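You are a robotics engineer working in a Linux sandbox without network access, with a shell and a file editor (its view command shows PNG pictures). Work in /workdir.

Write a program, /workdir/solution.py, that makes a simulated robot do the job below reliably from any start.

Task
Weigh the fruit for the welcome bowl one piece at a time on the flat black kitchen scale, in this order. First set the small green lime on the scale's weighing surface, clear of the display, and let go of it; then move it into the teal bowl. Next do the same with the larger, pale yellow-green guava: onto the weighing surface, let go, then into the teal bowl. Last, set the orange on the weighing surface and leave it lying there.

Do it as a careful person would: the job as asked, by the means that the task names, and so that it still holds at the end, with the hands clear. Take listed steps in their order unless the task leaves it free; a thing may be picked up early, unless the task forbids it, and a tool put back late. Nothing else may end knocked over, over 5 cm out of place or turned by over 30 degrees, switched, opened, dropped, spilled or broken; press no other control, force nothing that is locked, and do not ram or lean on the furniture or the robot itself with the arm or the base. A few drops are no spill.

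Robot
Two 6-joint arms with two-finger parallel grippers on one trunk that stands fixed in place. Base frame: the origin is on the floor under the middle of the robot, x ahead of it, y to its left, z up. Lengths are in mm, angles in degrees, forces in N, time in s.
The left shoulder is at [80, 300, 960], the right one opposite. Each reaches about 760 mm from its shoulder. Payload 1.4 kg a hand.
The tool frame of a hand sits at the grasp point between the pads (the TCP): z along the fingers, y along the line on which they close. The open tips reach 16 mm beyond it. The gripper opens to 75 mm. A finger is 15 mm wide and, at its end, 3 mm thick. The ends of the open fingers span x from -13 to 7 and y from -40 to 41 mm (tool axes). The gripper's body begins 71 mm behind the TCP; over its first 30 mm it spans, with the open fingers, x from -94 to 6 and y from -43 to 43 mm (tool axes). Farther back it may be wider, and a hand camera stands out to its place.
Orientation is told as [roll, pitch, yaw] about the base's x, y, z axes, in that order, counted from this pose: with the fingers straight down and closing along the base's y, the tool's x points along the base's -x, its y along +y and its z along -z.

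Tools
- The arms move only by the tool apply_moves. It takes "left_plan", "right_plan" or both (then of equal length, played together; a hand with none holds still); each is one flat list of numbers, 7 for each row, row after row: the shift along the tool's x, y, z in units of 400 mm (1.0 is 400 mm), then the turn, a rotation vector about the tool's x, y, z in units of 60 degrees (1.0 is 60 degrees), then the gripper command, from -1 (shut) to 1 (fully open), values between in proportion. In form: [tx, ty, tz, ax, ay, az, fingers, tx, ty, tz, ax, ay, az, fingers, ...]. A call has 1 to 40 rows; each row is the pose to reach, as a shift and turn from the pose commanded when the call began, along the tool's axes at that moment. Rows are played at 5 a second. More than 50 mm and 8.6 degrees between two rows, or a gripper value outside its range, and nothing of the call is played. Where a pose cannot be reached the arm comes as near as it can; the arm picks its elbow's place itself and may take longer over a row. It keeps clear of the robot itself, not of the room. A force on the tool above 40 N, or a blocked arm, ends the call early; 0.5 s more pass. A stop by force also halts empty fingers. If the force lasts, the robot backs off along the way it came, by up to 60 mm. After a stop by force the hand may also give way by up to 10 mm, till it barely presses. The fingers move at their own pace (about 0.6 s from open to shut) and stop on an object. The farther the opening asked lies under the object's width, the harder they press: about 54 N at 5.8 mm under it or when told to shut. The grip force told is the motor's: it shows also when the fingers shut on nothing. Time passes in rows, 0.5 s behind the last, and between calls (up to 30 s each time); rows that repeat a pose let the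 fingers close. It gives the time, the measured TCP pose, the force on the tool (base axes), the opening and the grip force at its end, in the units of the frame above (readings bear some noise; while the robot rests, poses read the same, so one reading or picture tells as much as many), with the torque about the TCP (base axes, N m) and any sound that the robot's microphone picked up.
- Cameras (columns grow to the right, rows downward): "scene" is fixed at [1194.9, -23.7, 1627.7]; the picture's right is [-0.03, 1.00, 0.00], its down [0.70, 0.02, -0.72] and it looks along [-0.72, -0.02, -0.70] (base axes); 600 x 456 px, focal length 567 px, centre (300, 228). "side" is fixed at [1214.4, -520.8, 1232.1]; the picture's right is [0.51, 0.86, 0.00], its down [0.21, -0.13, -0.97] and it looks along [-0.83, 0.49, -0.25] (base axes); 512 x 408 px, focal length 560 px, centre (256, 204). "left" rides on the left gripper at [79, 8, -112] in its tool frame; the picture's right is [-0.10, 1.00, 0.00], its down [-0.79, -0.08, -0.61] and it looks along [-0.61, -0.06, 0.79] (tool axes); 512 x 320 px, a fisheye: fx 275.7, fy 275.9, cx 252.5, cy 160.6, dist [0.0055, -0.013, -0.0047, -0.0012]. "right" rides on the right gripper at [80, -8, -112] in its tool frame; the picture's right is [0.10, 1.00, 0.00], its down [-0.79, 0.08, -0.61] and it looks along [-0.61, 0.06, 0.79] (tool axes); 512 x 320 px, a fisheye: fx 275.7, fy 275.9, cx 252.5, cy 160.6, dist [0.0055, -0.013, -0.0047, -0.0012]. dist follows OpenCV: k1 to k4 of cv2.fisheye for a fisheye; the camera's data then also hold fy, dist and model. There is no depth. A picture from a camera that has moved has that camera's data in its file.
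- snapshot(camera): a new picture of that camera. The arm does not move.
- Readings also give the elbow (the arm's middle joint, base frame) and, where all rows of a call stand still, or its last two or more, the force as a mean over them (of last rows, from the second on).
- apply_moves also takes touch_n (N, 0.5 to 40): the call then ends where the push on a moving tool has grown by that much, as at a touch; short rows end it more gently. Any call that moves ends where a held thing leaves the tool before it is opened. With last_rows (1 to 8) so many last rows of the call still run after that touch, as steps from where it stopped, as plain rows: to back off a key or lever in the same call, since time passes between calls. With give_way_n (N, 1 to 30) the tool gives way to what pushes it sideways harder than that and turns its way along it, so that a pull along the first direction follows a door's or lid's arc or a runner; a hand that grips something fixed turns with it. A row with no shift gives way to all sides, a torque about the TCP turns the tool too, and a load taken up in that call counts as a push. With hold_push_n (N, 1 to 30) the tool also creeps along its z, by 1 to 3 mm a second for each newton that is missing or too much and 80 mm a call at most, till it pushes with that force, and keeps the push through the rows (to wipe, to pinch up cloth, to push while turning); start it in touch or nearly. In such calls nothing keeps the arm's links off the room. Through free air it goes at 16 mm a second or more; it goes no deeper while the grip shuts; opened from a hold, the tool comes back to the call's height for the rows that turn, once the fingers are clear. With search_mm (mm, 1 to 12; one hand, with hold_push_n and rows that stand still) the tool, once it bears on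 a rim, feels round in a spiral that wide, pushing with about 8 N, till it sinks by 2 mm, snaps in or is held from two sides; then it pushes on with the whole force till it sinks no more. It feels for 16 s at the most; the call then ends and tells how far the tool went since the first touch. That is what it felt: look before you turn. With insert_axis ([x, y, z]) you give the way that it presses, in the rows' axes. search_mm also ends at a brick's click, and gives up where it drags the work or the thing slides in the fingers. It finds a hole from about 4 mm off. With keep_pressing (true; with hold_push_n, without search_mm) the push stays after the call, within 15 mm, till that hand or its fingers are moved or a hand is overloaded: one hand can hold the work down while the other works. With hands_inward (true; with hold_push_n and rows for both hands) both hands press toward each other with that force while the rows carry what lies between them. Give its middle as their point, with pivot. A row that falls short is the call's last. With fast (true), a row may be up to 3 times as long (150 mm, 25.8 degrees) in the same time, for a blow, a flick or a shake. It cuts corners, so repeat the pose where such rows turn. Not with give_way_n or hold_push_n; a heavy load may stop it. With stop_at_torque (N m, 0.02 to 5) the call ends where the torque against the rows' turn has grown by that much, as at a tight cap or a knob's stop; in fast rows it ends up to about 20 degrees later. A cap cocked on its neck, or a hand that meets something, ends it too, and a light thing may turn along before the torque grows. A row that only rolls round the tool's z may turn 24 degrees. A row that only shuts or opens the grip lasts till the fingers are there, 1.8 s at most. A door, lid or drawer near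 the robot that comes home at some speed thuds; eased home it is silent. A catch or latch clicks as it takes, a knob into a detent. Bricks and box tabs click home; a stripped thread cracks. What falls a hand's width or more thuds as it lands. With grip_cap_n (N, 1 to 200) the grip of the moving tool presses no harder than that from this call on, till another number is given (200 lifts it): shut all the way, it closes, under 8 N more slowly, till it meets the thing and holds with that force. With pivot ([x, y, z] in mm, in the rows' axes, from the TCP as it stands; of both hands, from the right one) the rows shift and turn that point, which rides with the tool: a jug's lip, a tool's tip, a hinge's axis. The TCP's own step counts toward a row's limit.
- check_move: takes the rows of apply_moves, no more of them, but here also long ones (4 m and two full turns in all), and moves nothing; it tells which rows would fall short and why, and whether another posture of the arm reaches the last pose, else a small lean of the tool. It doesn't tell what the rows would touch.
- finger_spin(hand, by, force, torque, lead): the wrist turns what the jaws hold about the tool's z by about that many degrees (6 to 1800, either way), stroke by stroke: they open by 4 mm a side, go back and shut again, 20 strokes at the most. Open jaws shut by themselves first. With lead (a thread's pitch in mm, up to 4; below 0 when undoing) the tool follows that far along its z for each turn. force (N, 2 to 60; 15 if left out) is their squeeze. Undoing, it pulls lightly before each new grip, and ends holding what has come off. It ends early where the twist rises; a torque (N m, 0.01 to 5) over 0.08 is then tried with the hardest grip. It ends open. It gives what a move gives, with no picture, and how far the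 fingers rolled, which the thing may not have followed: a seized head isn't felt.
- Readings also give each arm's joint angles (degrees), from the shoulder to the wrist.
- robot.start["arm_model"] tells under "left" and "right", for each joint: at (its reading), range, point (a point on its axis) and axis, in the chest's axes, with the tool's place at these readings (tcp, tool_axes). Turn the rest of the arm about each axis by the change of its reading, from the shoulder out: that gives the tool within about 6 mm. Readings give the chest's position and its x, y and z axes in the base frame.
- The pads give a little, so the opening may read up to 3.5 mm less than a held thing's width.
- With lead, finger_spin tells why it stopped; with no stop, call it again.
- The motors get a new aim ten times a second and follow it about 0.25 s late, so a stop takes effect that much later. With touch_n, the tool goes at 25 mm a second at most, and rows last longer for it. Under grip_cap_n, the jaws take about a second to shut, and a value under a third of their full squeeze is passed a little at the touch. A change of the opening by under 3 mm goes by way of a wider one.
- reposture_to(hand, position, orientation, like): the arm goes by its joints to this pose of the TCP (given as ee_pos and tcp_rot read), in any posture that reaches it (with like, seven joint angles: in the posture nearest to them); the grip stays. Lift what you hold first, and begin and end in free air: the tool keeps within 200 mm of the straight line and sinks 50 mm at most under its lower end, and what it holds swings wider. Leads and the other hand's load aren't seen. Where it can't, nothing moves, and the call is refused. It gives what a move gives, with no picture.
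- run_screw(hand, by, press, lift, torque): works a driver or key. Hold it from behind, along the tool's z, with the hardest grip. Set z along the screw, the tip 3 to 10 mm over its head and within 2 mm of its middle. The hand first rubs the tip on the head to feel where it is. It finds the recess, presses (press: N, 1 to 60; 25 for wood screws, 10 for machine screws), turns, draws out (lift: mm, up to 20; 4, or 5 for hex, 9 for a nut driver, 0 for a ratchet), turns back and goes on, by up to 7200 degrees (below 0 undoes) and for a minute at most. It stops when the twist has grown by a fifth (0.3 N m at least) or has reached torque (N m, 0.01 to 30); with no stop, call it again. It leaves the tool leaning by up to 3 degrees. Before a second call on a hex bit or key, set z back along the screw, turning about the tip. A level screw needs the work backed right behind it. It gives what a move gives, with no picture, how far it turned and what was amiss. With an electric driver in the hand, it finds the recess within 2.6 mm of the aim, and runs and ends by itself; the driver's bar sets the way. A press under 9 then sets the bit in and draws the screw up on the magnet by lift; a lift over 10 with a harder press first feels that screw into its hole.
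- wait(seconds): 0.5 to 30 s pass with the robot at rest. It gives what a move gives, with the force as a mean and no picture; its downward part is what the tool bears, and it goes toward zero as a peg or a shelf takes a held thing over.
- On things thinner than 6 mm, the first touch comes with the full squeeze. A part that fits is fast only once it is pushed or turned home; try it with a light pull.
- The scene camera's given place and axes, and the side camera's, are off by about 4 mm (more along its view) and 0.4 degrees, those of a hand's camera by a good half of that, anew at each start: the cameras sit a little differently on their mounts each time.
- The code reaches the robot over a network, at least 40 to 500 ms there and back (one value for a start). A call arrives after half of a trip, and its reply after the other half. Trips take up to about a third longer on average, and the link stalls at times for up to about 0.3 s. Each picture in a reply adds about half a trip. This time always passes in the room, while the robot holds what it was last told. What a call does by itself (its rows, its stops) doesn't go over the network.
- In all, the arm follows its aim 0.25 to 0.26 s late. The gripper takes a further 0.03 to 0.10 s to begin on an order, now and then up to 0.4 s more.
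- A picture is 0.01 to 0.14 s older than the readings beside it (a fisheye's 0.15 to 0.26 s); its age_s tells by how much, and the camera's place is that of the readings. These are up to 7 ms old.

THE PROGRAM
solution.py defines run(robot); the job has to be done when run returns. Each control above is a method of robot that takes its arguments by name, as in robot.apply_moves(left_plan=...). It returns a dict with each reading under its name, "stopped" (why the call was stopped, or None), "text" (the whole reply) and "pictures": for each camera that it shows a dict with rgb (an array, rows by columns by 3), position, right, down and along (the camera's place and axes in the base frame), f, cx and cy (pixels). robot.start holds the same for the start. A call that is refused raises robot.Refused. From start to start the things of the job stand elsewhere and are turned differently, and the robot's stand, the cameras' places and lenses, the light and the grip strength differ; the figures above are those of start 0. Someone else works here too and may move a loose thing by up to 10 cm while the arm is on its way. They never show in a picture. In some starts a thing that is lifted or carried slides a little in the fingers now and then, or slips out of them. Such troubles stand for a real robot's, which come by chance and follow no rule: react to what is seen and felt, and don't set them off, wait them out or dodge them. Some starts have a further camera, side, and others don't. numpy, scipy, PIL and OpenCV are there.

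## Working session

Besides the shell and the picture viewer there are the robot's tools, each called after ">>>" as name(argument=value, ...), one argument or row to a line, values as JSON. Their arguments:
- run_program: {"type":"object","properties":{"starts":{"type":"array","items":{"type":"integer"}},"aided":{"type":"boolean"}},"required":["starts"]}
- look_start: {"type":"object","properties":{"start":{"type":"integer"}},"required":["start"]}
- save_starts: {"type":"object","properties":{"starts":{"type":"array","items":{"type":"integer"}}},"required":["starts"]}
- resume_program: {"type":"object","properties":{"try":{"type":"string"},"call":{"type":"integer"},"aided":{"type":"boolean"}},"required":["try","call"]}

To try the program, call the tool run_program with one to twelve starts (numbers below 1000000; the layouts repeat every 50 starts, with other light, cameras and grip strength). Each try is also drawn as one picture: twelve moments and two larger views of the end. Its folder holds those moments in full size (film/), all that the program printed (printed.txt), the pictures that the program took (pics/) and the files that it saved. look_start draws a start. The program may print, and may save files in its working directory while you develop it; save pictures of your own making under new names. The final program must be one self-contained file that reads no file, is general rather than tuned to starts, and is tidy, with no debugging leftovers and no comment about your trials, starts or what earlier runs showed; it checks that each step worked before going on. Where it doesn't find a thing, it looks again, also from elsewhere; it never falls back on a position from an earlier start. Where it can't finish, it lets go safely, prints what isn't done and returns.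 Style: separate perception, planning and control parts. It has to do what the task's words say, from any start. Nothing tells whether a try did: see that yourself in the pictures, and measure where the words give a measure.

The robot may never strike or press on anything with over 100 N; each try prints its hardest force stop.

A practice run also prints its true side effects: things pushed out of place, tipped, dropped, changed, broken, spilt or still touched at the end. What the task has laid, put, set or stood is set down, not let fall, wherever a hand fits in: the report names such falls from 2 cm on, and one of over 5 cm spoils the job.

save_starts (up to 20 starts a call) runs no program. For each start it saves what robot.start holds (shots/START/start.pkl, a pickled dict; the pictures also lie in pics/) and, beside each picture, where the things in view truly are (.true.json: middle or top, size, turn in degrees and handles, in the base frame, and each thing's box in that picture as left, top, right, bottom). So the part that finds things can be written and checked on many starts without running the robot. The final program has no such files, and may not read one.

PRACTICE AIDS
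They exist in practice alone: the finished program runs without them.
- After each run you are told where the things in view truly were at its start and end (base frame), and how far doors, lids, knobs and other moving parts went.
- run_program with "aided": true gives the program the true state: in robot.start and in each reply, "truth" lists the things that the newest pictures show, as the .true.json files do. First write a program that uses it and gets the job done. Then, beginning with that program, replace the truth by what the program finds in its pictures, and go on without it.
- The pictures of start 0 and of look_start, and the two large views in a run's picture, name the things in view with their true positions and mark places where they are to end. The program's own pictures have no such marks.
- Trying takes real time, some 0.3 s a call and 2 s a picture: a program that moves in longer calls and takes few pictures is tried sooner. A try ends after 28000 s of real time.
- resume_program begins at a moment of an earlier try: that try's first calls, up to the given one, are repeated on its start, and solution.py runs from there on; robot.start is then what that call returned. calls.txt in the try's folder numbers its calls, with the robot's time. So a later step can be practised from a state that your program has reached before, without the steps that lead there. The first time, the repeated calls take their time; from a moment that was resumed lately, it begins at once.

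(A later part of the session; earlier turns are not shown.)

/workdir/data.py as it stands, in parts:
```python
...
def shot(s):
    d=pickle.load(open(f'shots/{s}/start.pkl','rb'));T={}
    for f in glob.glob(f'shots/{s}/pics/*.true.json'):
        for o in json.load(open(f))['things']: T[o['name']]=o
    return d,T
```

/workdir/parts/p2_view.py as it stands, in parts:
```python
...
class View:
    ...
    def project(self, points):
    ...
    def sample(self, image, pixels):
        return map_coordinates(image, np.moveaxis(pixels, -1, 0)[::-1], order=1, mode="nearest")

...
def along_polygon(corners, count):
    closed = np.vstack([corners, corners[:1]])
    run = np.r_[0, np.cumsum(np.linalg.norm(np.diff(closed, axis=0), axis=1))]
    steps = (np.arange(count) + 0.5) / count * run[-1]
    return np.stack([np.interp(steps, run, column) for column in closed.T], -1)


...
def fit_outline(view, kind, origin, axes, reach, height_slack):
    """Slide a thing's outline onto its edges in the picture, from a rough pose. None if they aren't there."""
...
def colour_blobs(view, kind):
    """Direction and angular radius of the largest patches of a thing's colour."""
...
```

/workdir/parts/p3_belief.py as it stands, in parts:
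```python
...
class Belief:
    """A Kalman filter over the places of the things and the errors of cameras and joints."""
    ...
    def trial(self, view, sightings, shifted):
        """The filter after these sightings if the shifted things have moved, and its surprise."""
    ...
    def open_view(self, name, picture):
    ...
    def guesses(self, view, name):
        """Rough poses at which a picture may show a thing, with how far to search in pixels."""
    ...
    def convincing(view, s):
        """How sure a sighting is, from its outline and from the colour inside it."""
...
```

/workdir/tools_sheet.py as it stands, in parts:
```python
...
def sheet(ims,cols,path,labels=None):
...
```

```bash
cd /workdir && cat parts/p2_view.py
```

```text
# ======================================================================================
# Perception: pictures and outlines
# ======================================================================================

def ramp(x, zero, one):
    return np.clip((x - zero) / (one - zero), 0, 1)


class View:
    """A picture with its lens, the camera's pose and how much each pixel is like each thing."""

    COUNTER_COLOUR = np.array([0.72, 0.536, 0.374])

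    def __init__(self, name, picture):
        self.name = name
        self.raw = picture["rgb"].astype(np.float32) / 255
        self.size = np.array(self.raw.shape[1::-1])
        self.f = float(picture["f"])
        self.focal = np.array([self.f, picture.get("fy", self.f)])
        self.centre = np.array([picture["cx"], picture["cy"]]) - 0.5
        self.dist = picture["dist"] if picture.get("model") == "fisheye" else None
        self.position = np.array(picture["position"], float)
        self.axes = Rotation.from_matrix(np.array([picture[k] for k in ("right", "down", "along")]).T).as_matrix()
        self.given = self.position, self.axes
        self.hidden = np.zeros(self.raw.shape[:2], np.uint8)

    def stretch(self, angle):
        return 1 + sum(k * angle ** (2 * i + 2) for i, k in enumerate(self.dist))

    def project(self, points):
        local = (points - self.position) @ self.axes
        if self.dist is None:
            flat = local[..., :2] / np.maximum(local[..., 2:], 1e-6)
        else:
            across = np.linalg.norm(local[..., :2], axis=-1, keepdims=True) + 1e-9
            angle = np.arctan2(across, local[..., 2:])
            flat = local[..., :2] / across * angle * self.stretch(np.minimum(angle, 1.3))
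        return self.centre + self.focal * flat

    def rays(self, pixels):
        flat = (np.asarray(pixels, float) - self.centre) / self.focal
        bent = np.linalg.norm(flat, axis=-1, keepdims=True) + 1e-9
        angle = np.arctan(bent)
        for _ in range(0 if self.dist is None else 8):
            angle = bent / self.stretch(angle)
        return np.concatenate([flat / bent * np.sin(angle), np.cos(angle)], -1) @ self.axes.T

    def sample(self, image, pixels):
        return map_coordinates(image, np.moveaxis(pixels, -1, 0)[::-1], order=1, mode="nearest")

    def shows(self, pixels):
        inside = ((pixels > 2) & (pixels < self.size - 3)).all(-1)
        return inside & (self.sample(self.hidden, pixels) == 0)

    def hide(self, centres, radii, slack):
        """Mark the pixels that these balls may cover."""
        for centre, radius in zip(centres, radii):
            if (centre - self.position) @ self.axes[:, 2] > 1.5 * radius:
                pixels = self.project(ball_outline(centre, self.position, radius + slack, 16))
                cv2.fillConvexPoly(self.hidden, np.clip(pixels, -2000, 2000).astype(np.int32), 1)

    def balance(self, gains):
        """Even out colour cast and exposure by the counter, and grade the pixels. Gives the gains."""
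        grid = np.array([[x, y, COUNTER_Z] for x in range(420, 900, 12) for y in range(-450, 450, 12)])
        pixels = self.project(grid)
        pixels = pixels[self.shows(pixels) & (unit(grid - self.position)[:, 2] < -0.35)].astype(int)
        wood = self.raw[pixels[:, 1], pixels[:, 0]]
        red = wood[:, 0]
        wood = wood[(red > 1.15 * wood[:, 1]) & (red > 0.3) & (red < 0.98) & (wood[:, 2] > 0.35 * red)]
        if len(wood) > 60:
            gains = self.COUNTER_COLOUR / (np.median(wood / wood[:, :1], 0) * np.median(wood[:, 0]))
        self.rgb = cv2.GaussianBlur(self.raw * np.float32(gains), (0, 0), 0.7)
        hue, sat, val = cv2.split(cv2.cvtColor(self.rgb, cv2.COLOR_RGB2HSV))
        hue = (hue + 60) % 360 - 60
        lit = ramp(val, 0.1, 0.18)
        dark = ramp(val, 0.48, 0.3) * ramp(sat, 0.75, 0.62)
        self.like = {
            "orange": ramp(sat, 0.56, 0.72) * ramp(hue, 18, 24) * ramp(hue, 48, 43) * ramp(val, 0.2, 0.35),
            "guava": ramp(sat, 0.3, 0.45) * ramp(hue, 33, 41) * ramp(hue, 70, 64) * ramp(val, 0.2, 0.3),
            "lime": ramp(sat, 0.35, 0.52) * ramp(hue, 42, 58) * ramp(hue, 105, 92) * lit,
            "bowl": ramp(sat, 0.06, 0.14) * ramp(sat, 0.62, 0.5) * ramp(hue, 45, 80) * ramp(hue, 200, 185) * lit,
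            "scale": dark * ramp(hue, 75, 55),
            "display": ramp(val, 0.28, 0.48),
            "bottle": ramp(hue, 21, 13) * ramp(hue, -30, -20) * ramp(sat, 0.15, 0.28) * ramp(sat, 0.76, 0.66)
            * ramp(val, 0.35, 0.48),
            "fingers": np.maximum(ramp(val, 0.5, 0.3), ramp(sat, 0.4, 0.25) * ramp(val, 0.85, 0.7)),
        }
        self.hue, self.sat, self.val = hue, sat, val
        rays = self.rays(np.stack(np.meshgrid(*(np.arange(1, n, 4) for n in self.size)), -1))
        ahead = self.position[0] + rays[..., 0] * (COUNTER_Z - self.position[2]) / np.minimum(rays[..., 2], -0.01)
        self.before_counter = cv2.resize(np.float32(ahead < COUNTER_FRONT + 10), tuple(self.size)) > 0.5
        return gains


def ball_outline(centre, eye, radius, count):
    """Points where lines from the eye touch a ball, counter-clockwise as the eye sees them."""
    distance = np.linalg.norm(eye - centre)
    to_eye = (eye - centre) / distance
    a = unit(np.cross([0.1, 0.2, 1.0], to_eye))
    angle = np.linspace(0, 2 * np.pi, count, endpoint=False)[:, None]
    lift = min(radius / distance, 0.95)
    circle = a * np.cos(angle) + np.cross(to_eye, a) * np.sin(angle)
    return centre + radius * (lift * to_eye + np.sqrt(1 - lift ** 2) * circle)


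def along_polygon(corners, count):
    closed = np.vstack([corners, corners[:1]])
    run = np.r_[0, np.cumsum(np.linalg.norm(np.diff(closed, axis=0), axis=1))]
    steps = (np.arange(count) + 0.5) / count * run[-1]
    return np.stack([np.interp(steps, run, column) for column in closed.T], -1)


def rounded_box(half, corner, count):
    arcs = [(half - corner) * signs + corner * np.array([np.cos(a), np.sin(a)])
            for k, signs in enumerate([(1, 1), (-1, 1), (-1, -1), (1, -1)])
            for a in (k + np.linspace(0, 1, 6)) * np.pi / 2]
    return along_polygon(np.array(arcs), count)


@dataclass
class Outline:
    """Edge points of a thing in its own frame, with the thing on their left as the eye sees them."""
    like: str
    points: np.ndarray
    tangents: np.ndarray
    tolerance: np.ndarray    # how far each may be from the true edge


def loop(like, points, tolerance):
    return Outline(like, points, np.roll(points, -1, 0) - np.roll(points, 1, 0), np.zeros(len(points)) + tolerance)


# Stretches of an open finger's outline as the hand's camera sees it, in the tool frame.
FINGER_EDGES = np.array([[[7.7, 40.3, 8.8], [8.5, 43.6, -13.2]], [[8.8, 45.4, -19.2], [11.3, 56.3, -52.2]],
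                         [[-8.5, 37.15, 9.8], [-26.5, 37.55, -12.2]], [[-28.5, 37.7, -14.2], [-38.5, 38, -28.2]]])


def outlines(kind, eye):
    if kind in FRUITS:
        fruit = FRUITS[kind]
        squash = np.array([1, 1, fruit.squash])
        points = ball_outline(np.zeros(3), eye / squash, fruit.radius, 48) * squash
        glare = 1.5 * ramp(points[:, 2] / fruit.radius, 0.25, 0.6)
        return [loop(kind, points, np.hypot(fruit.roundness, glare))]
    if kind == "bottle":
        return [loop(kind, ball_outline(UP * CAP_HEIGHT, eye, CAP_RADIUS, 24), 2.0)]
    if kind == "bowl":
        angle = np.linspace(0, 2 * np.pi, 72, endpoint=False)
        rim = np.c_[BOWL_RIM.mean() * np.cos(angle), BOWL_RIM.mean() * np.sin(angle), np.full(72, BOWL_HEIGHT - 0.5)]
        far = ((rim - eye) * rim)[:, :2].sum(1) > 0
        return [loop(kind, rim, np.where(far, 1.8, 9.0))]
    if kind == "scale":
        top = loop(kind, np.c_[rounded_box(SCALE_HALF - 0.5, 16, 80), np.full(80, SCALE_HEIGHT)], 0.7)
        near = ((eye - top.points) * np.cross(top.tangents, UP)).sum(1) > 0
        top.points[near, 2], top.tolerance[near] = SCALE_HEIGHT / 3, 4.0
        display = np.c_[rounded_box(DISPLAY_HALF, 0.5, 20) + DISPLAY_CENTRE, np.full(20, SCALE_HEIGHT)]
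        return [top, loop("display", display, 1.5)]
    steps = np.linspace(0, 1, 8)[:, None, None]
    points = (FINGER_EDGES[:, 0] * (1 - steps) + FINGER_EDGES[:, 1] * steps).reshape(-1, 3)
    tangents = np.tile((FINGER_EDGES[:, 1] - FINGER_EDGES[:, 0]) * [[1], [1], [-1], [-1]], (8, 1)) * -1
    return [Outline(kind, np.vstack([points, points * [1, -1, 1]]), np.vstack([tangents, tangents * [-1, 1, -1]]),
                    np.full(2 * len(points), 0.3))]


@dataclass
class Sighting:
    """A thing as one picture shows it: planes through the camera that touch its outline."""
    kind: str
    origin: np.ndarray       # where the outline alone puts it
    axes: np.ndarray
    points: np.ndarray       # in the thing's frame
    normals: np.ndarray      # in the camera's frame
    sigma: np.ndarray
    support: float           # share of the whole outline that was found
    agreement: float         # share of its visible part that was found


def find_edges(view, outline, origin, axes, reach):
    """Search across an outline for where the thing's colour ends."""
    to_points = origin + outline.points @ axes.T - view.position
    rays = unit(to_points)
    normals = unit(np.cross(rays, outline.tangents @ axes.T))
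    steps = np.arange(-2 * reach - 6, 2 * reach + 7) / 2
    pixels = view.project(view.position + rays[:, None] + normals[:, None] * steps[:, None] / view.f)
    like = view.sample(view.like[outline.like], pixels)
    drop = (like[:, :-12] + like[:, 3:-9] - like[:, 9:-3] - like[:, 12:]) / 2
    colour = np.stack([view.sample(view.rgb[..., k], pixels) for k in range(3)], -1)
    contrast = np.linalg.norm(colour[:, 7:-5] - colour[:, 5:-7], axis=-1)
    score = np.maximum(drop, 0) * contrast / (1 + (steps[6:-6] / reach) ** 2)
    rows, best = np.arange(len(rays)), score[:, 1:-1].argmax(1) + 1
    before, peak, after = (contrast[rows, best + k] for k in (-1, 0, 1))
    fine = np.clip((after - before) / np.maximum(2 * (2 * peak - before - after), 1e-4), -1.5, 1.5)
    offset = (steps[6:-6][best] + fine / 2) / view.f
    visible = np.full(len(rays), True) if outline.like == "fingers" else view.shows(pixels[:, len(steps) // 2])
    found = visible & (drop[rows, best] > 0.3) & (peak > 0.012)
    if outline.like != "fingers":
        found &= view.shows(pixels[rows, best + 6])
    sigma = np.hypot(0.5 / view.f, outline.tolerance / np.linalg.norm(to_points, axis=1))
    return outline.points, unit(normals - offset[:, None] * rays), sigma, visible, found


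def fit_outline(view, kind, origin, axes, reach, height_slack):
    """Slide a thing's outline onto its edges in the picture, from a rough pose. None if they aren't there."""
    tilt = 0.04 if kind in ("scale", "bowl") else 1e-4
    stiffness = 1 / np.array([60, 60, height_slack, tilt, tilt, 0.2 if kind == "scale" else 1e-4]) ** 2
    moved = np.zeros(6)
    for span in (reach, reach, (reach + 3) // 2, 4, 3):
        parts = [find_edges(view, outline, origin, axes, span)
                 for outline in outlines(kind, (view.position - origin) @ axes)]
        points, normals, sigma, visible, found = (np.concatenate(column) for column in zip(*parts))
        if found.sum() < 8:
            return None
        arms = points @ axes.T
        distance = np.linalg.norm(origin + arms - view.position, axis=1)
        miss = (normals * (origin + arms - view.position)).sum(1) / distance
        slopes = np.c_[normals, np.cross(arms, normals)] / distance[:, None]
        step = np.zeros(6)
        for scale in np.geomspace(span, 1.5, 5):
            left = (miss + slopes @ step) / sigma
            weights = found / sigma ** 2 / (1 + (left / scale) ** 2) ** 2
            step = -np.linalg.solve(slopes.T * weights @ slopes + np.diag(stiffness),
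                                    slopes.T * weights @ miss + stiffness * moved)
        moved += step
        origin, axes = origin + step[:3], spin(step[3:]) @ axes
    good = found & (np.abs(miss + slopes @ step) < 2.2 * sigma)
    if good.sum() < 8:
        return None
    return Sighting(kind, origin, axes, points[good], normals[good] @ view.axes, sigma[good], good.mean(),
                    good.sum() / visible.sum())


def colour_blobs(view, kind):
    """Direction and angular radius of the largest patches of a thing's colour."""
    mask = ((view.like[kind] > 0.5) & (view.hidden == 0) & ~view.before_counter).astype(np.uint8)
    mask = cv2.morphologyEx(mask, cv2.MORPH_OPEN, np.ones((3, 3), np.uint8))
    contours = cv2.findContours(mask, cv2.RETR_EXTERNAL, cv2.CHAIN_APPROX_NONE)[0]
    contours = [c for c in sorted(contours, key=cv2.contourArea, reverse=True)[:25] if cv2.contourArea(c) > 15]
    for contour in contours:
        patch = cv2.drawContours(np.zeros_like(mask), [contour], 0, 1, -1)
        _, depth, _, deepest = cv2.minMaxLoc(cv2.distanceTransform(patch, cv2.DIST_L2, 5))
        shapes = [along_polygon(cv2.convexHull(contour)[:, 0].astype(float), 32)]
        if cv2.contourArea(contour) > 4.5 * depth ** 2:
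            shapes.append(deepest + rounded_box(np.full(2, depth), depth, 32))
        for rays in map(view.rays, shapes):
            middle = unit(rays.mean(0))
            yield middle, np.percentile(np.arccos(np.clip(rays @ middle, -1, 1)), 70) + 0.5 / view.f


def search_flat(view, kind):
    """Rough places and headings of the scale or the bowl, from a top view of the plane of its top."""
    cell = 5.0
    x, y = np.meshgrid(np.arange(WORK_X[0] - 20, WORK_X[1], cell), np.arange(*WORK_Y, cell), indexing="ij")
    height = COUNTER_Z + (SCALE_HEIGHT if kind == "scale" else BOWL_HEIGHT)
    if view.position[2] < height + 25:
        return []
    pixels = view.project(np.stack([x, y, np.full_like(x, height)], -1))
    top = np.float32((2 * view.sample(view.like[kind], pixels) - 1) * (view.shows(pixels) & (x > COUNTER_FRONT)))
    offsets = np.stack(np.meshgrid(*[np.arange(-32, 33) * cell] * 2, indexing="ij"), -1)
    found = []
    for heading in np.arange(0, 360, 10) * DEG if kind == "scale" else [0.0]:
        local = offsets @ turn(2, heading)[:2, :2]
        if kind == "scale":
            outside = (np.abs(local) - SCALE_HALF).max(-1)
            display = (np.abs(local - DISPLAY_CENTRE) <= DISPLAY_HALF).all(-1)
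        else:
            outside, display = np.linalg.norm(local, axis=-1) - BOWL_RIM.mean(), False
        kernel = np.float32(np.where(display, -3.0, (outside < 0) - 1.0 * ((outside > 0) & (outside < 25))))
        score = cv2.filter2D(top, -1, kernel / np.abs(kernel).sum(), borderType=cv2.BORDER_CONSTANT)
        at = np.unravel_index(score.argmax(), score.shape)
        found.append((score[at], np.array([x[at], y[at], COUNTER_Z]), heading))
    return [(place, heading) for score, place, heading in sorted(found, key=lambda c: -c[0])[:3] if score > 0.25]
```

```bash
cd /workdir && cat parts/p3_belief.py
```

```text
# ======================================================================================
# Perception: what is known of the things, the cameras and the arms
# ======================================================================================

THINGS = ("scale", "bowl", "bottle", *FRUITS)


class Belief:
    """A Kalman filter over the places of the things and the errors of cameras and joints."""

    JOINT_ERROR = np.array([1.2, 3.0, 4.5, 4.0, 3.0, 3.0]) * DEG
    JOINT_FLEX = np.array([0.7, 0.7, 0.7]) * DEG
    JOINT_PLAY = np.array([0.2, 0.3, 0.4, 0.4, 0.3, 0.3]) * DEG
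    MOVED_AT_MOST = 170.0    # a known thing isn't sought farther than this from its place
    SURPRISE = 16.0          # chi squared from which a thing counts as moved

    def __init__(self, start):
        self.arms = {side: Kinematics(start, side) for side in SIDES}
        spreads = {name: [4.0] * 3 + [0.4 * DEG] * 3 for name in ("scene", "side")}
        spreads.update({name: [300.0, 300.0, 0.3, 1.0] for name in THINGS})
        self.mounts, self.joints, self.openings = {}, {}, {}
        for side in SIDES:
            spreads[side] = np.r_[self.JOINT_ERROR, self.JOINT_FLEX, self.JOINT_PLAY]
            spreads[side + " mount"] = [2.5] * 3 + [0.25 * DEG] * 3
            tcp, axes = read_pose(start, side)
            view = View(side, start["pictures"][side])
            self.mounts[side] = (view.position - tcp) @ axes, axes.T @ view.axes
            self.joints[side] = self.arms[side].from_reading(start[side + "_joint angles"])
            self.openings[side] = start[side + "_grip_width"]
        ends = np.cumsum([len(s) for s in spreads.values()])
        self.slots = {name: np.arange(end - len(s), end) for (name, s), end in zip(spreads.items(), ends)}
        self.mean = np.zeros(ends[-1])
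        self.cov = np.diag(np.concatenate(list(spreads.values())) ** 2)
        self.known = set()
        self.gains = {}
        self.finger_sightings = dict.fromkeys(SIDES, 0)
        for side in SIDES:
            self.expect_true_fingertips(side)

    # ---- the arms

    def expect_true_fingertips(self, side):
        """The joints' errors largely cancel at the fingertips in everyday postures."""
        slots = self.slots[side][:6]
        for posture in ([0, 10, 110, 60, 0, 0], [0, 30, 75, 50, 0, 0]):
            q = np.array(posture) * DEG
            slopes = np.zeros((3, len(self.mean)))
            slopes[:, slots] = self.arms[side].jacobian(q, self.arms[side].pose(q)[0])[:3] / 9.0
            self.mean, self.cov, _ = self.condition(self.mean, self.cov, slopes, np.zeros(3))

    def joint_error(self, side, q, mean=None):
        """What the true joint angles have beyond the motors' readings q."""
        values = (self.mean if mean is None else mean)[self.slots[side]]
        slopes = np.sin(np.cumsum(q[..., 1:4], -1) - [0, self.arms[side].straight, 0])
        loads = slopes @ np.array([[0.55, 0, 0], [0.35, 0.75, 0], [0.1, 0.25, 1.0]])
        error = values[:6] + values[9:] + np.zeros_like(q)
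        error[..., 1:4] += values[6:9] * (loads - 0.5)
        return error

    def true_joints(self, side, q=None):
        q = self.joints[side] if q is None else q
        return q + self.joint_error(side, q)

    def motor_joints(self, side, q):
        return q - self.joint_error(side, q - self.joint_error(side, q))

    def tool_pose(self, side):
        return self.arms[side].pose(self.true_joints(side))

    def note_reading(self, reply):
        for side in SIDES:
            q = self.arms[side].from_reading(reply[side + "_joint angles"])
            kept = np.exp(-np.abs(q - self.joints[side]).max() / (10 * DEG))
            play = self.slots[side][9:]
            self.mean[play] *= kept
            self.cov[play, :] *= kept
            self.cov[:, play] *= kept
            self.cov[play, play] += (1 - kept ** 2) * self.JOINT_PLAY ** 2
            self.joints[side], self.openings[side] = q, reply[side + "_grip_width"]

    def seen_tool(self, view, mean):
        """The true pose of the hand that took a picture."""
        side, arm = view.name, self.arms[view.name]
        axes = view.given[1] @ self.mounts[side][1].T
        tcp = view.given[0] - axes @ self.mounts[side][0]
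        q = self.joints[side]
        (read, true), (read_axes, true_axes) = arm.pose(np.stack([q, q + self.joint_error(side, q, mean)]))
        correction = true_axes @ read_axes.T
        return true + correction @ (tcp - read), correction @ axes

    def frames(self, view, mean):
        """Origin and axes of the camera and of everything that it may show."""
        frames = {name: (mean[self.slots[name][:3]], turn(2, mean[self.slots[name][3]])) for name in THINGS}
        if view.name in SIDES:
            tcp, axes = frames["fingers"] = self.seen_tool(view, mean)
            error, (place, mount) = mean[self.slots[view.name + " mount"]], self.mounts[view.name]
            frames["camera"] = tcp + axes @ (place + error[:3]), axes @ spin(error[3:]) @ mount
        else:
            error = mean[self.slots[view.name]]
            frames["camera"] = view.given[0] + error[:3], spin(error[3:]) @ view.given[1]
        return frames

    # ---- the things

    def place(self, name):
        return self.mean[self.slots[name][:3]].copy()

    def heading(self, name):
        return self.mean[self.slots[name][3]]

    def on_scale(self, point):
        """A point's x and y in the scale's frame."""
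        return ((point - self.place("scale")) @ turn(2, self.heading("scale")))[..., :2]

    def carrier(self, point):
        """What a fruit at this point lies on."""
        if "bowl" in self.known and np.linalg.norm((point - self.place("bowl"))[:2]) < BOWL_RIM.min() - 18:
            return "bowl"
        if "scale" in self.known and (np.abs(self.on_scale(point)) < SCALE_HALF).all():
            return "scale"
        return "counter"

    def rest_height(self, name, point):
        """Height of a thing's origin when it rests at this point, and how well that is known."""
        if name not in FRUITS:
            return COUNTER_Z, 0.3
        fruit, carrier = FRUITS[name], self.carrier(point)
        if carrier == "bowl":
            gaps = np.linspace(-0.95, 0.95, 39) * fruit.radius
            spans = np.abs(np.linalg.norm((point - self.place("bowl"))[:2]) + gaps)
            over = np.sqrt(fruit.radius ** 2 - gaps ** 2) * fruit.height / fruit.radius
            return COUNTER_Z + (np.interp(spans, *BOWL_PROFILE.T) + over).max(), 4.0
        return COUNTER_Z + fruit.height + (SCALE_HEIGHT if carrier == "scale" else 0), fruit.roundness + 0.2

    def reset(self, mean, cov, name, origin, heading, spread):
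        """Begin anew with a thing, at rest near this place."""
        slots = self.slots[name]
        height, height_spread = self.rest_height(name, origin)
        mean[slots] = [origin[0], origin[1], height, heading]
        cov[slots, :] = cov[:, slots] = 0
        cov[slots, slots] = np.array([spread, spread, height_spread, 0.3]) ** 2

    def expect(self, name, origin, spread):
        self.reset(self.mean, self.cov, name, origin, self.heading(name), spread)
        self.known.add(name)

    def loosen(self, name, spread):
        slots = self.slots[name][:2]
        self.cov[slots, slots] += spread ** 2

    # ---- learning from a picture

    @staticmethod
    def condition(mean, cov, slopes, misses):
        """The Kalman update for misses of unit noise, and how surprising they were."""
        spread = slopes @ cov @ slopes.T + np.eye(len(misses))
        gain = np.linalg.solve(spread, slopes @ cov).T
        cov = cov - gain @ slopes @ cov
        return mean - gain @ misses, (cov + cov.T) / 2, misses @ np.linalg.solve(spread, misses)

    def misses(self, view, sightings, mean):
        frames = self.frames(view, mean)
        position, camera = frames["camera"]
        out = []
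        for s in sightings:
            origin, axes = frames[s.kind]
            rays = unit(origin + s.points @ axes.T - position) @ camera
            independent = min(1.0, (20 if s.kind == "scale" else 10) * np.sqrt(s.support) / len(rays))
            out.append((rays * s.normals).sum(1) / s.sigma * np.sqrt(independent))
        return np.concatenate(out)

    def trial(self, view, sightings, shifted):
        """The filter after these sightings if the shifted things have moved, and its surprise."""
        prior, cov = self.mean.copy(), self.cov.copy()
        for s in sightings:
            if s.kind in shifted:
                self.reset(prior, cov, s.kind, s.origin, np.arctan2(s.axes[1, 0], s.axes[0, 0]), 150.0)
        blocks = [view.name, view.name + " mount"] + [s.kind for s in sightings]
        slots = np.concatenate([self.slots[name] for name in blocks if name in self.slots])
        mean = prior
        for _ in range(2):
            misses = self.misses(view, sightings, mean)
            slopes = np.zeros((len(misses), len(mean)))
            for k in slots:
                nudged = mean.copy()
                nudged[k] += 1e-5
                slopes[:, k] = (self.misses(view, sightings, nudged) - misses) / 1e-5
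            mean, new_cov, surprise = self.condition(prior, cov, slopes, misses + slopes @ (prior - mean))
        return mean, new_cov, surprise

    def open_view(self, name, picture):
        view = View(name, picture)
        view.position, view.axes = self.frames(view, self.mean)["camera"]
        if name in SIDES:
            tcp, axes = self.seen_tool(view, self.mean)
            for shape in hand_silhouettes(self.openings[name]):
                pixels = view.project(tcp + along_polygon(shape, 200) @ axes.T)
                cv2.fillPoly(view.hidden, [pixels.round().astype(np.int32)], 1)
            view.hidden = cv2.dilate(view.hidden, np.ones((7, 7), np.uint8))
        for side in SIDES:
            if side != name:
                view.hide(*self.arms[side].balls(self.true_joints(side), self.openings[side])[:2], slack=8)
        self.gains[name] = view.balance(self.gains.get(name, np.ones(3)))
        return view

    def guesses(self, view, name):
        """Rough poses at which a picture may show a thing, with how far to search in pixels."""
        if name in ("scale", "bowl"):
            return [(place, turn(2, heading), 10) for place, heading in search_flat(view, name)]
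        radius, lift = (FRUITS[name].radius, 0) if name in FRUITS else (CAP_RADIUS, CAP_HEIGHT)
        guesses = []
        for ray, size in colour_blobs(view, name):
            by_size = radius / np.sin(size)
            height = COUNTER_Z + (radius + 8 if name in FRUITS else lift)
            by_height = (height - view.position[2]) / ray[2] if ray[2] < -0.2 else np.inf
            distances = [by_height] if 0.8 < by_size / by_height < 2.0 else []
            if abs(view.position[2] + by_size * ray[2] - height) < 25 and view.name in SIDES:
                distances.append(by_size)
            for distance in distances:
                centre = view.position + distance * ray
                if WORK_X[0] < centre[0] < WORK_X[1] and WORK_Y[0] < centre[1] < WORK_Y[1]:
                    reach = int(np.clip(0.5 * radius / distance * view.f, 4, 16))
                    guesses.append((centre - lift * UP, np.eye(3), reach))
        return guesses[:8]

    @staticmethod
    def convincing(view, s):
        """How sure a sighting is, from its outline and from the colour inside it."""
        if s.kind == "bottle":
            shoulder = view.project(ball_outline(s.origin + UP * 68, view.position, 9.0, 16))
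            white = (view.sample(view.sat, shoulder) < 0.36) & (view.sample(view.val, shoulder) > 0.5)
            return s.support * s.agreement * (white.mean() > 0.4)
        if s.kind not in FRUITS:
            return s.support * s.agreement
        fruit = FRUITS[s.kind]
        middle = s.origin + UP * fruit.radius * 0.2
        pixels = view.project(np.vstack([ball_outline(middle, view.position, fruit.radius * k, 16)
                                         for k in (0.2, 0.4, 0.6)]))
        pixels = pixels[view.shows(pixels)]
        if len(pixels) < 10:
            return 0.0
        hue, sat = (np.median(view.sample(channel, pixels)) for channel in (view.hue, view.sat))
        return s.support * s.agreement * (fruit.hues[0] < hue < fruit.hues[1] and sat > fruit.saturation)

    def sight(self, view, name, expected):
        """The best sighting of a thing in a picture, or None. It is sought first at the expected pose."""
        slack = 8.0 if view.name in SIDES else 3.0
        found = []
        if expected is not None:
            s = fit_outline(view, name, *expected, 8, slack)
            if s is not None and self.convincing(view, s) > 0.16:
                found.append((self.convincing(view, s) + 0.25, s))
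        lookalikes = name == "bottle" and name in self.known and view.name in SIDES
        if not lookalikes and (not found or found[0][1].agreement < 0.75):
            needed = 0.3 if name in FRUITS or name not in self.known else 0.45
            for origin, axes, reach in self.guesses(view, name):
                s = fit_outline(view, name, origin, axes, reach, slack)
                if s is not None and self.convincing(view, s) > needed:
                    if name not in self.known or np.linalg.norm(s.origin - self.place(name)) < self.MOVED_AT_MOST:
                        found.append((self.convincing(view, s), s))
        for _, s in sorted(found, key=lambda pair: -pair[0]):
            if self.trial(view, [s], {name})[2] < 30:
                return s
        return None

    def explain(self, view, sightings):
        """The filter after these sightings, with as few things taken to have moved as will do."""
        seen = {s.kind for s in sightings} & set(THINGS)
        shifted = seen - self.known
        best = self.trial(view, sightings, shifted)
        floor = self.trial(view, sightings, seen)[2]
        while best[2] > floor + self.SURPRISE:
            options = {name: self.trial(view, sightings, shifted | {name}) for name in seen - shifted}
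            name = min(options, key=lambda name: options[name][2])
            if options[name][2] > best[2] - self.SURPRISE:
                break
            best = options[name]
            shifted.add(name)
        return best[:2]

    def learn(self, view, names):
        """Take in a picture. Gives the sightings by name."""
        fingers = []
        if view.name in SIDES and self.openings[view.name] > 74 and self.finger_sightings[view.name] < 3:
            s = fit_outline(view, "fingers", *self.seen_tool(view, self.mean), 10, 60.0)
            if s is not None and s.support > 0.6:
                self.finger_sightings[view.name] += 1
                fingers.append(s)
        mean, cov, seen = self.mean, self.cov, {}
        for _ in range(2):
            frames = self.frames(view, mean)
            sightings = (self.sight(view, name, frames[name] if name in self.known or name in seen else None)
                         for name in names)
            seen = {s.kind: s for s in sightings if s is not None}
            if not seen and not fingers:
                return {}
            mean, cov = self.explain(view, [*seen.values(), *fingers])
            before = view.position, view.axes
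            view.position, view.axes = self.frames(view, mean)["camera"]
            if np.linalg.norm(view.position - before[0]) < 4 and np.abs(view.axes - before[1]).max() < 0.7 * DEG:
                break
        self.mean, self.cov = mean, cov
        self.known |= set(seen)
        return seen

    def in_hand(self, view, name, offset):
        """Where a held fruit's middle is in the tool frame; the last known offset if it doesn't show."""
        tcp, axes = self.seen_tool(view, self.mean)
        centre = tcp + axes @ offset
        s = fit_outline(view, name, centre, np.eye(3), 24, 60.0)
        if s is None or s.support < 0.25:
            return offset
        rays, normals = centre + s.points - view.position, s.normals @ view.axes.T
        weights = np.sqrt(6 / len(rays)) / (s.sigma * np.linalg.norm(rays, axis=1))
        slide, _, _ = self.condition(np.zeros(3), np.diag([5.0, 0.5, 5.0]) ** 2, normals @ axes * weights[:, None],
                                     (rays * normals).sum(1) * weights)
        return offset + slide


def hand_silhouettes(opening):
    """Polygons in the tool frame that cover the hand in its own camera's picture."""
    finger = np.array([[7, 0, 16], [7, 3, 16], [7, 6.5, -13], [10, 20, -53], [13, 21, -68], [-80, 21, -68],
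                       [-80, 0, -68], [-44, 0, -31], [-29, 0, -9], [-7, 0, 17]], float) + [0, opening / 2, 0]
    body = np.array([[14, 62, -68], [14, -62, -68], [-10, -62, -125], [-10, 62, -125]], float)
    inner = finger[[0, 9, 8, 7, 6, 4]]
    face = np.vstack([finger[:5], [[14, opening / 2, -68]]])
    return [part * [1, sign, 1] for part in (inner, face) for sign in (1, -1)] + [body]
```

```bash
cd /workdir && cat data.py load.py t_fixed.py t_hand.py lib1.py tools_sheet.py
```

```text
import pickle,json,glob,numpy as np
def shot(s):
    d=pickle.load(open(f'shots/{s}/start.pkl','rb'));T={}
    for f in glob.glob(f'shots/{s}/pics/*.true.json'):
        for o in json.load(open(f))['things']: T[o['name']]=o
    return d,T
import glob,warnings
for f in sorted(glob.glob('/workdir/parts/p[0-3]*.py')): exec(compile(open(f).read(),f,'exec'),globals())
TN={'lime':'lime','guava':'guava','orange':'orange','bowl':'welcome fruit bowl','scale':'kitchen scale','bottle':'body lotion bottle'}
def draw(view,b,S):
    im=np.clip(view.rgb*255,0,255).astype(np.uint8).copy()
    im[view.hidden>0]=im[view.hidden>0]//2+np.array([0,0,60],np.uint8)
    for s in S.values():
        fr=b.frames(view,b.mean)[s.kind];r=unit(fr[0]+s.points@fr[1].T-view.position);n=s.normals@view.axes.T
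        for u in view.project(view.position+r-n*(r*n).sum(1)[:,None]): cv2.circle(im,tuple(int(round(x)) for x in u),1,(255,0,255),-1)
    return im
from load import *
from data import shot
import sys,time
from tools_sheet import sheet
E_=[];ims=[]
for s in range(35):
    d,T=shot(s)
    for cam in sys.argv[1:]:
        b=Belief(d);t=time.time()
        v=b.open_view(cam,d['pictures'][cam]);S=b.learn(v,THINGS)
        line=''
        for n in THINGS:
            if n not in S: line+=f' {n}:MISS';continue
            e=np.linalg.norm((b.place(n)-T[TN[n]]['centre'])[:2]);E_.append((n,e,b.convincing(v,S[n])))
            if e>22 or E_[-1][2]<.4: line+=f' {n}:{e:.0f}mm/{E_[-1][2]:.2f}'
        if 'scale' in S and abs((b.heading('scale')/DEG+180)%360-180)>3: line+=' yaw %.0f'%(b.heading('scale')/DEG)
        if line: print(s,cam,line,'%.1fs'%(time.time()-t));ims.append(draw(v,b,S));cv2.putText(ims[-1],f'{s} {cam}',(4,18),0,.6,(255,255,0),2)
for n in THINGS: print(n,np.percentile([e[1] for e in E_ if e[0]==n],[50,90,100]).round(1),np.percentile([e[2] for e in E_ if e[0]==n],[0,10,50]).round(2))
if ims: sheet(ims[:6],3,'view/a.png')
from load import *
import pickle,sys,time
from tools_sheet import sheet
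ims=[]
for s in map(int,sys.argv[1:]):
    L=pickle.load(open(f'runs/006_start{s}/log.pkl','rb'));st=L[-1][2];T={o['name']:o for o in st['truth']}
    b=Belief(st)
    def rep(tag,S,t):
        print(s,tag.ljust(22),' '.join(f"{n}:{np.linalg.norm((b.place(n)-T[TN[n]]['centre'])[:2]):.1f}"+('*' if n in S else '') for n in THINGS if n in b.known and TN[n] in T),'F' if 'fingers' in S else '','%.1fs'%t)
    for cam in ('scene','side'):
        if cam=='side' and 'noside' in __import__('os').environ: continue
        t=time.time();v=b.open_view(cam,st['pictures'][cam]);S=b.learn(v,THINGS);rep(cam,S,time.time()-t)
    for tag,cam,snap,last in [L[i] for i in (1,2,3,4,10,11,12,13)]:
        b.note_reading(last);t=time.time()
        v=b.open_view(cam,snap['pictures'][cam]);S=b.learn(v,THINGS);rep(tag,S,time.time()-t)
        ims.append(draw(v,b,S));cv2.putText(ims[-1],f'{s} {tag}',(4,18),0,.6,(255,255,0),2)
    for side in SIDES: print(side,(b.mean[b.slots[side]][:9]/DEG).round(1),b.mean[b.slots[side+' mount']][:3].round(1),(b.mean[b.slots[side+' mount']][3:]/DEG).round(2))
sheet(ims[:18],3,'view/a.png')
import pickle
np.set_printoptions(suppress=True,linewidth=200,precision=1)
class P:
    def __init__(s,robot,side):
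        s.r=robot;s.side=side;s.k=Kinematics(robot.start,side);s.last=robot.start;s.aim=read_pose(robot.start,side);s.g=1.0;s.log=[]
    def q(s): return s.k.from_reading(s.last[s.side+'_joint angles'])
    def rep(s,q):
        p,R=s.k.pose(q)
        s.last=s.r.reposture_to(hand=s.side,position=[float(x) for x in p],orientation=[float(x) for x in Rotation.from_matrix(R@FINGERS_DOWN.T).as_euler('xyz',degrees=True)])
        s.aim=p,R
    def play(s,ps,Rs,**kw):
        for i in range(0,len(ps),40):
            p0,R0=s.aim;rows=[]
            for p,R in zip(ps[i:i+40],Rs[i:i+40]): rows+=[*((p-p0)@R0/400),*(Rotation.from_matrix(R0.T@R).as_rotvec(degrees=True)/60),s.g]
            s.last=s.r.apply_moves(**{s.side+'_plan':[float(x) for x in rows]},**kw);s.aim=p,R
            if s.last['stopped']: s.aim=read_pose(s.last,s.side);print('STOP',s.last['stopped']);return
    def goq(s,q,step=5,hold=0,**kw):
        q0=s.k.solve(*s.aim)
        if np.isnan(q0).any(): q0=s.q()
        n=int(np.ceil(max(np.abs(q-q0).max()/DEG/step,np.linalg.norm(s.k.pose(q)[0]-s.aim[0])/(step*6))*1.5))+1
        t=np.r_[np.arange(1,n+1)/n,np.ones(hold)];t=(t*t*(3-2*t))[:,None]
        s.play(*s.k.pose(q0+(q-q0)*t),**kw)
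    def snap(s,c=None,tag=''):
        c=c or s.side;r=s.r.snapshot(camera=c);s.log.append((tag,c,r,{k:v for k,v in s.last.items() if k!='pictures'}));return r['pictures'][c]
    def save(s): s.log.append(('start','',s.r.start,{}));pickle.dump(s.log,open('log.pkl','wb'))
def shift(a,b):
    g=lambda r:cv2.cvtColor(r['rgb'],cv2.COLOR_RGB2GRAY)[:110,100:412].astype(np.float32)
    return np.round(cv2.phaseCorrelate(g(a),g(b),cv2.createHanningWindow((312,110),cv2.CV_32F))[0][1],1)
import sys,pickle,numpy as np,cv2
def sheet(ims,cols,path,labels=None):
    h=max(i.shape[0] for i in ims); w=max(i.shape[1] for i in ims)
    rows=(len(ims)+cols-1)//cols
    S=np.zeros((rows*h,cols*w,3),np.uint8)
    for k,i in enumerate(ims):
        i=np.ascontiguousarray(i)
        if labels: cv2.putText(i,str(labels[k]),(4,18),0,0.6,(255,255,0),2)
        S[k//cols*h:k//cols*h+i.shape[0],k%cols*w:k%cols*w+i.shape[1]]=i
    cv2.imwrite(path,S[...,::-1])
if __name__=='__main__':
    cam=sys.argv[1]; ss=list(range(int(sys.argv[2]),int(sys.argv[3])))
    ims=[];lab=[]
    for s in ss:
        d=pickle.load(open(f'shots/{s}/start.pkl','rb'))
        if cam in d['pictures']: ims.append(d['pictures'][cam]['rgb'].copy());lab.append(s)
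    sheet(ims,3,sys.argv[4],lab)
```

```bash
cd /workdir && cat t_dbg.py && cat > t_dbg.py <<'E'
from load import *
from data import shot
import sys
for s in map(int,sys.argv[1:]):
    d,T=shot(s)
    b=Belief(d);v=b.open_view('scene',d['pictures']['scene'])
    print(s,T['orange']['centre'],v.project(np.array(T['orange']['centre'])))
    for origin,axes,reach in b.guesses(v,'orange'):
        S=fit_outline(v,'orange',origin,axes,reach,3.0)
        print('  guess',origin.round(),reach,None if S is None else (S.origin.round(),S.support,S.agreement,b.convincing(v,S),b.trial(v,[S],{'orange'})[2]))
    u=v.project(np.array(T['orange']['centre'])).astype(int)
    im=np.clip(v.rgb*255,0,255).astype(np.uint8).copy()
    im[v.hidden>0]=im[v.hidden>0]//2+np.array([0,0,60],np.uint8)
    c=lambda a:cv2.resize(a[u[1]-40:u[1]+40,u[0]-40:u[0]+40],None,fx=4,fy=4,interpolation=cv2.INTER_NEAREST)
    globals().setdefault('ims',[]).extend([c(im),c(np.dstack([(v.like['orange']*255).astype(np.uint8)]*3))])
from tools_sheet import sheet
sheet(ims,4,'view/a.png')
E
python t_dbg.py 0 15 18 20 31
```

```text
from load import *
import pickle
from data import shot
np.set_printoptions(suppress=True,linewidth=220,precision=2)
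def wood(v):
    grid = np.array([[x, y, COUNTER_Z] for x in range(420, 900, 12) for y in range(-450, 450, 12)])
    pixels = v.project(grid)
    pixels = pixels[v.shows(pixels) & (unit(grid - v.position)[:, 2] < -0.35)].astype(int)
    w=v.raw[pixels[:,1],pixels[:,0]]
    w=w[(w[:,0]>1.05*w[:,1])&(w[:,0]>.3)]
    if len(w)<10: return 'none'
    return '%4d R%.2f g%.2f b%.2f c%.1f'%(len(w),np.median(w[:,0]),*np.median(w/w[:,:1],0)[1:],(w[:,0]>.98).mean())
for s in range(35):
    d,T=shot(s);b=Belief(d)
    print(s,' | '.join(wood(b.open_view(c,d['pictures'][c])) for c in ('scene','side','left','right')))
for s in (1,2,6):
    L=pickle.load(open(f'runs/006_start{s}/log.pkl','rb'));b=Belief(L[-1][2])
    for k in (0,9):
        o=[]
        for tag,cam,snap,last in L[k:k+6]:
            b.note_reading(last);o.append(wood(b.open_view(cam,snap['pictures'][cam])))
        print(s,cam,' | '.join(o))
0 [484.0, -252.0, 909.0] [183.79420056 234.81977709]
  guess [728. 357. 919.] 10 None
  guess [442. 392. 919.] 9 (array([402., 399., 918.]), np.float64(0.2916666666666667), np.float64(0.2916666666666667), np.float64(0.08506944444444446), np.float64(4.516237329513323))
  guess [444. 258. 919.] 9 (array([419., 270., 918.]), np.float64(0.2708333333333333), np.float64(0.3023255813953488), np.float64(0.0818798449612403), np.float64(5.36991037796758))
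15 [554.0, -276.0, 909.0] [410.06956575 294.11381455]
  guess [680. 470. 919.] 6 (array([669., 457., 918.]), np.float64(0.2708333333333333), np.float64(0.2708333333333333), np.float64(0.07335069444444443), np.float64(5.012229239232801))
  guess [ 636. -263.  919.] 9 (array([ 665., -262.,  919.]), np.float64(0.2708333333333333), np.float64(0.2708333333333333), np.float64(0.0), np.float64(3.017710452221809))
  guess [ 568. -290.  919.] 9 (array([ 539., -279.,  919.]), np.float64(0.25), np.float64(0.7058823529411765), 0.0, np.float64(1.2142339617133175))
18 [502.0, -372.0, 909.0] [196.11324531 255.98074577]
  guess [ 511. -362.  919.] 8 (array([ 510., -361.,  920.]), np.float64(1.0), np.float64(1.0), np.float64(0.0), np.float64(4.812539484917376))
20 [436.0, -302.0, 909.0] [220.47653105 165.75992617]
  guess [ 451. -290.  919.] 9 (array([ 447., -292.,  920.]), np.float64(1.0), np.float64(1.0), np.float64(0.0), np.float64(6.591246323671816))
  guess [647. 251. 919.] 12 (array([656., 275., 918.]), np.float64(0.3333333333333333), np.float64(0.8), np.float64(0.0), np.float64(5.735799688571957))
31 [480.0, -280.0, 909.0] [185.67332299 208.57659084]
  guess [ 486. -274.  919.] 9 (array([ 487., -274.,  920.]), np.float64(0.9583333333333334), np.float64(0.9583333333333334), np.float64(0.0), np.float64(9.039993366923055))
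```

View /workdir/view/a.png

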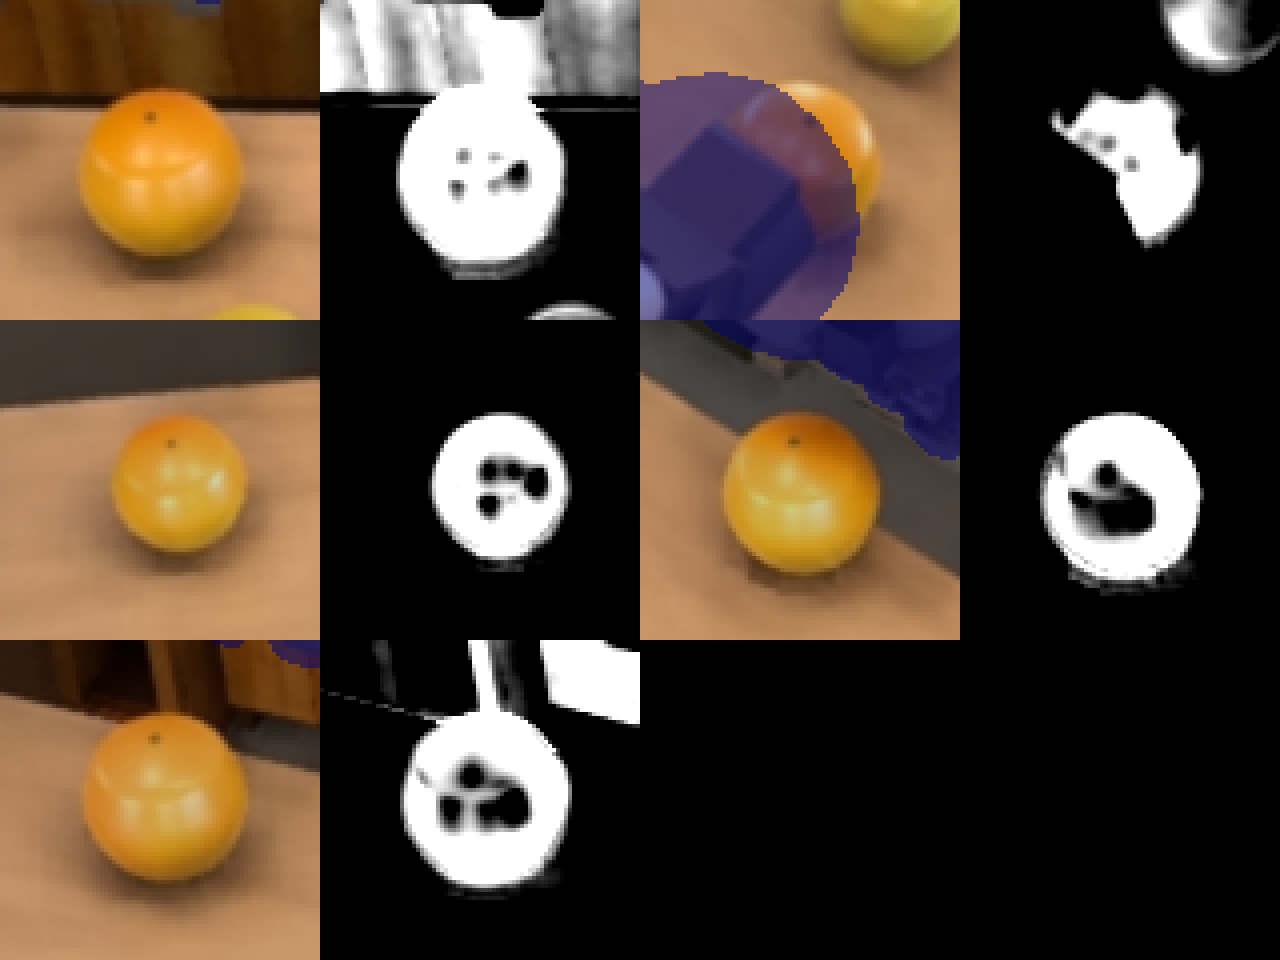

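```bash
cd /workdir && cat > t_dbg2.py <<'E'
from load import *
from data import shot
d,T=shot(0)
b=Belief(d);v=b.open_view('scene',d['pictures']['scene'])
for ray,size in colour_blobs(v,'orange'):
    print(v.project(v.position+ray*100).round(),size*v.f, 35.6/np.sin(size),(919-v.position[2])/ray[2])
print(v.before_counter[200:270:5,184].astype(int), v.hidden[200:270:5,184])
E
python t_dbg2.py
```

```text
[559. 355.] 44.09970464501476 458.09851092682817 925.0763007980025
[572. 358.] 19.2492467000581 1048.6394061580422 930.2010877688939
[157. 229.] 41.93130560380902 481.7415921725281 1043.7283194818003
[542. 222.] 16.14410831075248 1250.2621835259438 1114.4373558453372
[526. 222.] 3.210589737515497 6285.9940184175275 1103.4310732291378
[581. 223.] 8.14415337123861 2478.137787446491 1142.8534153938208
[572. 222.] 3.1157954066926674 6477.235817709739 1136.90138379535
[467. 221.] 11.951173627748414 1688.799410879026 1070.1183291122295
[452. 221.] 2.39486961411883 8427.05586535649 1063.0628657238103
[ 84. 215.] 3.398208367682766 5938.941547887184 1110.0967871986309
[443. 221.] 4.876117223304563 4138.926102384437 1059.167200073321
[439. 221.] 2.4080830938433895 8380.815738565367 1057.1928182620716
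[205. 272.] 3.700092510802581 5454.3996487411 955.1505852444285
[204. 271.] 2.442675639510946 8262.129495403044 956.5138357327058
[1 1 1 0 0 0 0 0 0 0 0 0 0 0] [0 0 0 0 0 0 0 0 0 0 0 0 0 0]
```

```bash
cd /workdir && python - <<'E'
import re
p='parts/p2_view.py';s=open(p).read()
old=s[s.index("        wood = self.raw[pixels[:, 1], pixels[:, 0]]"):s.index("        hue, sat, val = cv2.split")]
new='''        wood = self.raw[pixels[:, 1], pixels[:, 0]]
        red, green, blue = (wood * gains).T
        wood = wood[(red > 1.1 * green) & (green > 0.2) & (blue > 0.42 * green)]
        if len(wood) > 60:
            unclipped = wood[wood[:, 0] <= max(0.98, np.percentile(wood[:, 0], 10))]
            gains = self.COUNTER_COLOUR / (np.median(unclipped / unclipped[:, 1:2], 0) * np.median(wood[:, 1]))
        self.rgb = self.raw * np.float32(gains)
        if gains[0] < 0.85 * gains[1]:
            clipped = self.raw[..., 0] > 0.97
            self.rgb[..., 0] = np.maximum(self.rgb[..., 0], clipped * self.rgb[..., 1] / 0.76)
        self.rgb = cv2.GaussianBlur(self.rgb, (0, 0), 0.7)
'''
s=s.replace(old,new)
s=s.replace('''        shapes = [along_polygon(cv2.convexHull(contour)[:, 0].astype(float), 32)]
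        if cv2.contourArea(contour) > 4.5 * depth ** 2:''','''        hull = cv2.convexHull(contour)
        shapes = [along_polygon(hull[:, 0].astype(float), 32)]
        if cv2.contourArea(hull) > 4.2 * depth ** 2:''')
open(p,'w').write(s)
p='parts/p3_belief.py';s=open(p).read()
s=s.replace("for k in (0.2, 0.4, 0.6)]))","for k in (0.25, 0.5, 0.7)]))")
s=s.replace("        hue, sat = (np.median(view.sample(channel, pixels)) for channel in (view.hue, view.sat))\n","        hue, sat = np.median(view.sample(view.hue, pixels)), np.percentile(view.sample(view.sat, pixels), 70)\n")
open(p,'w').write(s)
E
python t_fixed.py scene side; python t_hand.py 6
```

```text
0 side  scale:27mm/0.49 orange:23mm/0.96 0.5s
2 scene  bottle:MISS 0.5s
6 side  scale:19mm/0.37 0.8s
7 scene  orange:MISS 0.6s
7 side  scale:24mm/0.41 lime:23mm/0.92 0.5s
9 side  orange:MISS 0.5s
12 side  scale:MISS 0.6s
13 scene  lime:27mm/1.00 0.8s
13 side  scale:MISS bottle:MISS 0.7s
14 scene  scale:27mm/0.58 bottle:23mm/0.00 lime:28mm/0.00 0.9s
14 side  scale:25mm/0.66 bowl:19mm/0.36 bottle:24mm/1.00 0.8s
15 scene  bottle:MISS orange:MISS 0.7s
16 side  scale:25mm/0.56 bowl:23mm/1.00 lime:24mm/0.00 0.7s
18 side  guava:7mm/0.37 0.5s
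19 side  scale:23mm/0.67 lime:30mm/0.96 0.6s
22 side  scale:MISS bottle:MISS lime:23mm/0.85 0.5s
23 side  orange:MISS 0.4s
24 scene  bottle:MISS 0.6s
24 side  scale:MISS bowl:25mm/0.84 bottle:MISS lime:24mm/0.96 0.6s
26 scene  bottle:11mm/0.00 0.7s
26 side  scale:7mm/0.37 0.7s
27 side  lime:MISS 0.8s
29 side  scale:26mm/0.42 lime:32mm/0.88 0.6s
30 scene  bottle:MISS 0.5s
30 side  guava:MISS 0.5s
32 side  scale:MISS 0.6s
34 scene  scale:23mm/0.79 lime:25mm/0.88 0.8s
34 side  scale:4mm/0.31 lime:MISS guava:8mm/0.32 0.9s
scale [ 9.  22.9 27. ] [0.31 0.44 0.61]
bowl [ 7.8 19.8 24.8] [0.36 0.54 0.95]
bottle [ 6.7 17.8 24.1] [0.   0.93 1.  ]
lime [ 9.9 23.3 31.6] [0.   0.74 0.96]
guava [ 7.  14.3 19.4] [0.32 0.83 1.  ]
orange [ 8.2 16.3 22.7] [0.44 0.64 0.92]
6 scene                  scale:5.6* bowl:3.5* bottle:4.5* lime:6.1* guava:4.3* orange:4.9*  0.8s
6 side                   scale:6.4* bowl:3.3* bottle:4.0* lime:5.3* guava:6.0* orange:5.5*  0.5s
6 right 25 380 10 0      scale:1.8* bowl:0.5* bottle:1.7 lime:1.5* guava:2.3* orange:1.9  0.9s
6 right 30 480 25 0      scale:3.9* bowl:2.0* bottle:0.6 lime:3.8* guava:4.3* orange:3.1*  0.5s
6 right 30 480 25 30     scale:5.0* bowl:2.8* bottle:1.4 lime:4.9* guava:5.5* orange:4.2*  0.5s
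6 right 32 560 40 0      scale:5.5 bowl:3.4* bottle:1.9 lime:5.3* guava:6.0 orange:4.6*  0.7s
6 left 25 380 10 0       scale:4.4* bowl:2.4 bottle:1.2 lime:3.9* guava:5.1 orange:3.7  1.0s
6 left 30 480 25 0       scale:4.4* bowl:2.6* bottle:1.2 lime:3.8 guava:5.2* orange:3.8  0.6s
6 left 30 480 25 30      scale:4.1* bowl:2.7* bottle:0.7 lime:3.5 guava:4.8* orange:3.8*  0.4s
6 left 32 560 40 0       scale:3.1* bowl:1.8* bottle:0.0 lime:2.5 guava:4.1* orange:3.4*  0.3s
left [ 0.2  0.3 -0.8  0.8  0.1  0.2 -0.1 -0.   0.2] [-2.1  1.1  0.1] [ 0.05  0.11 -0.03]
right [ 1.6 -1.7  1.9 -2.9  4.   1.8  0.  -0.   0.2] [-0.8 -0.7 -0.4] [ 0.17 -0.13 -0.02]
```

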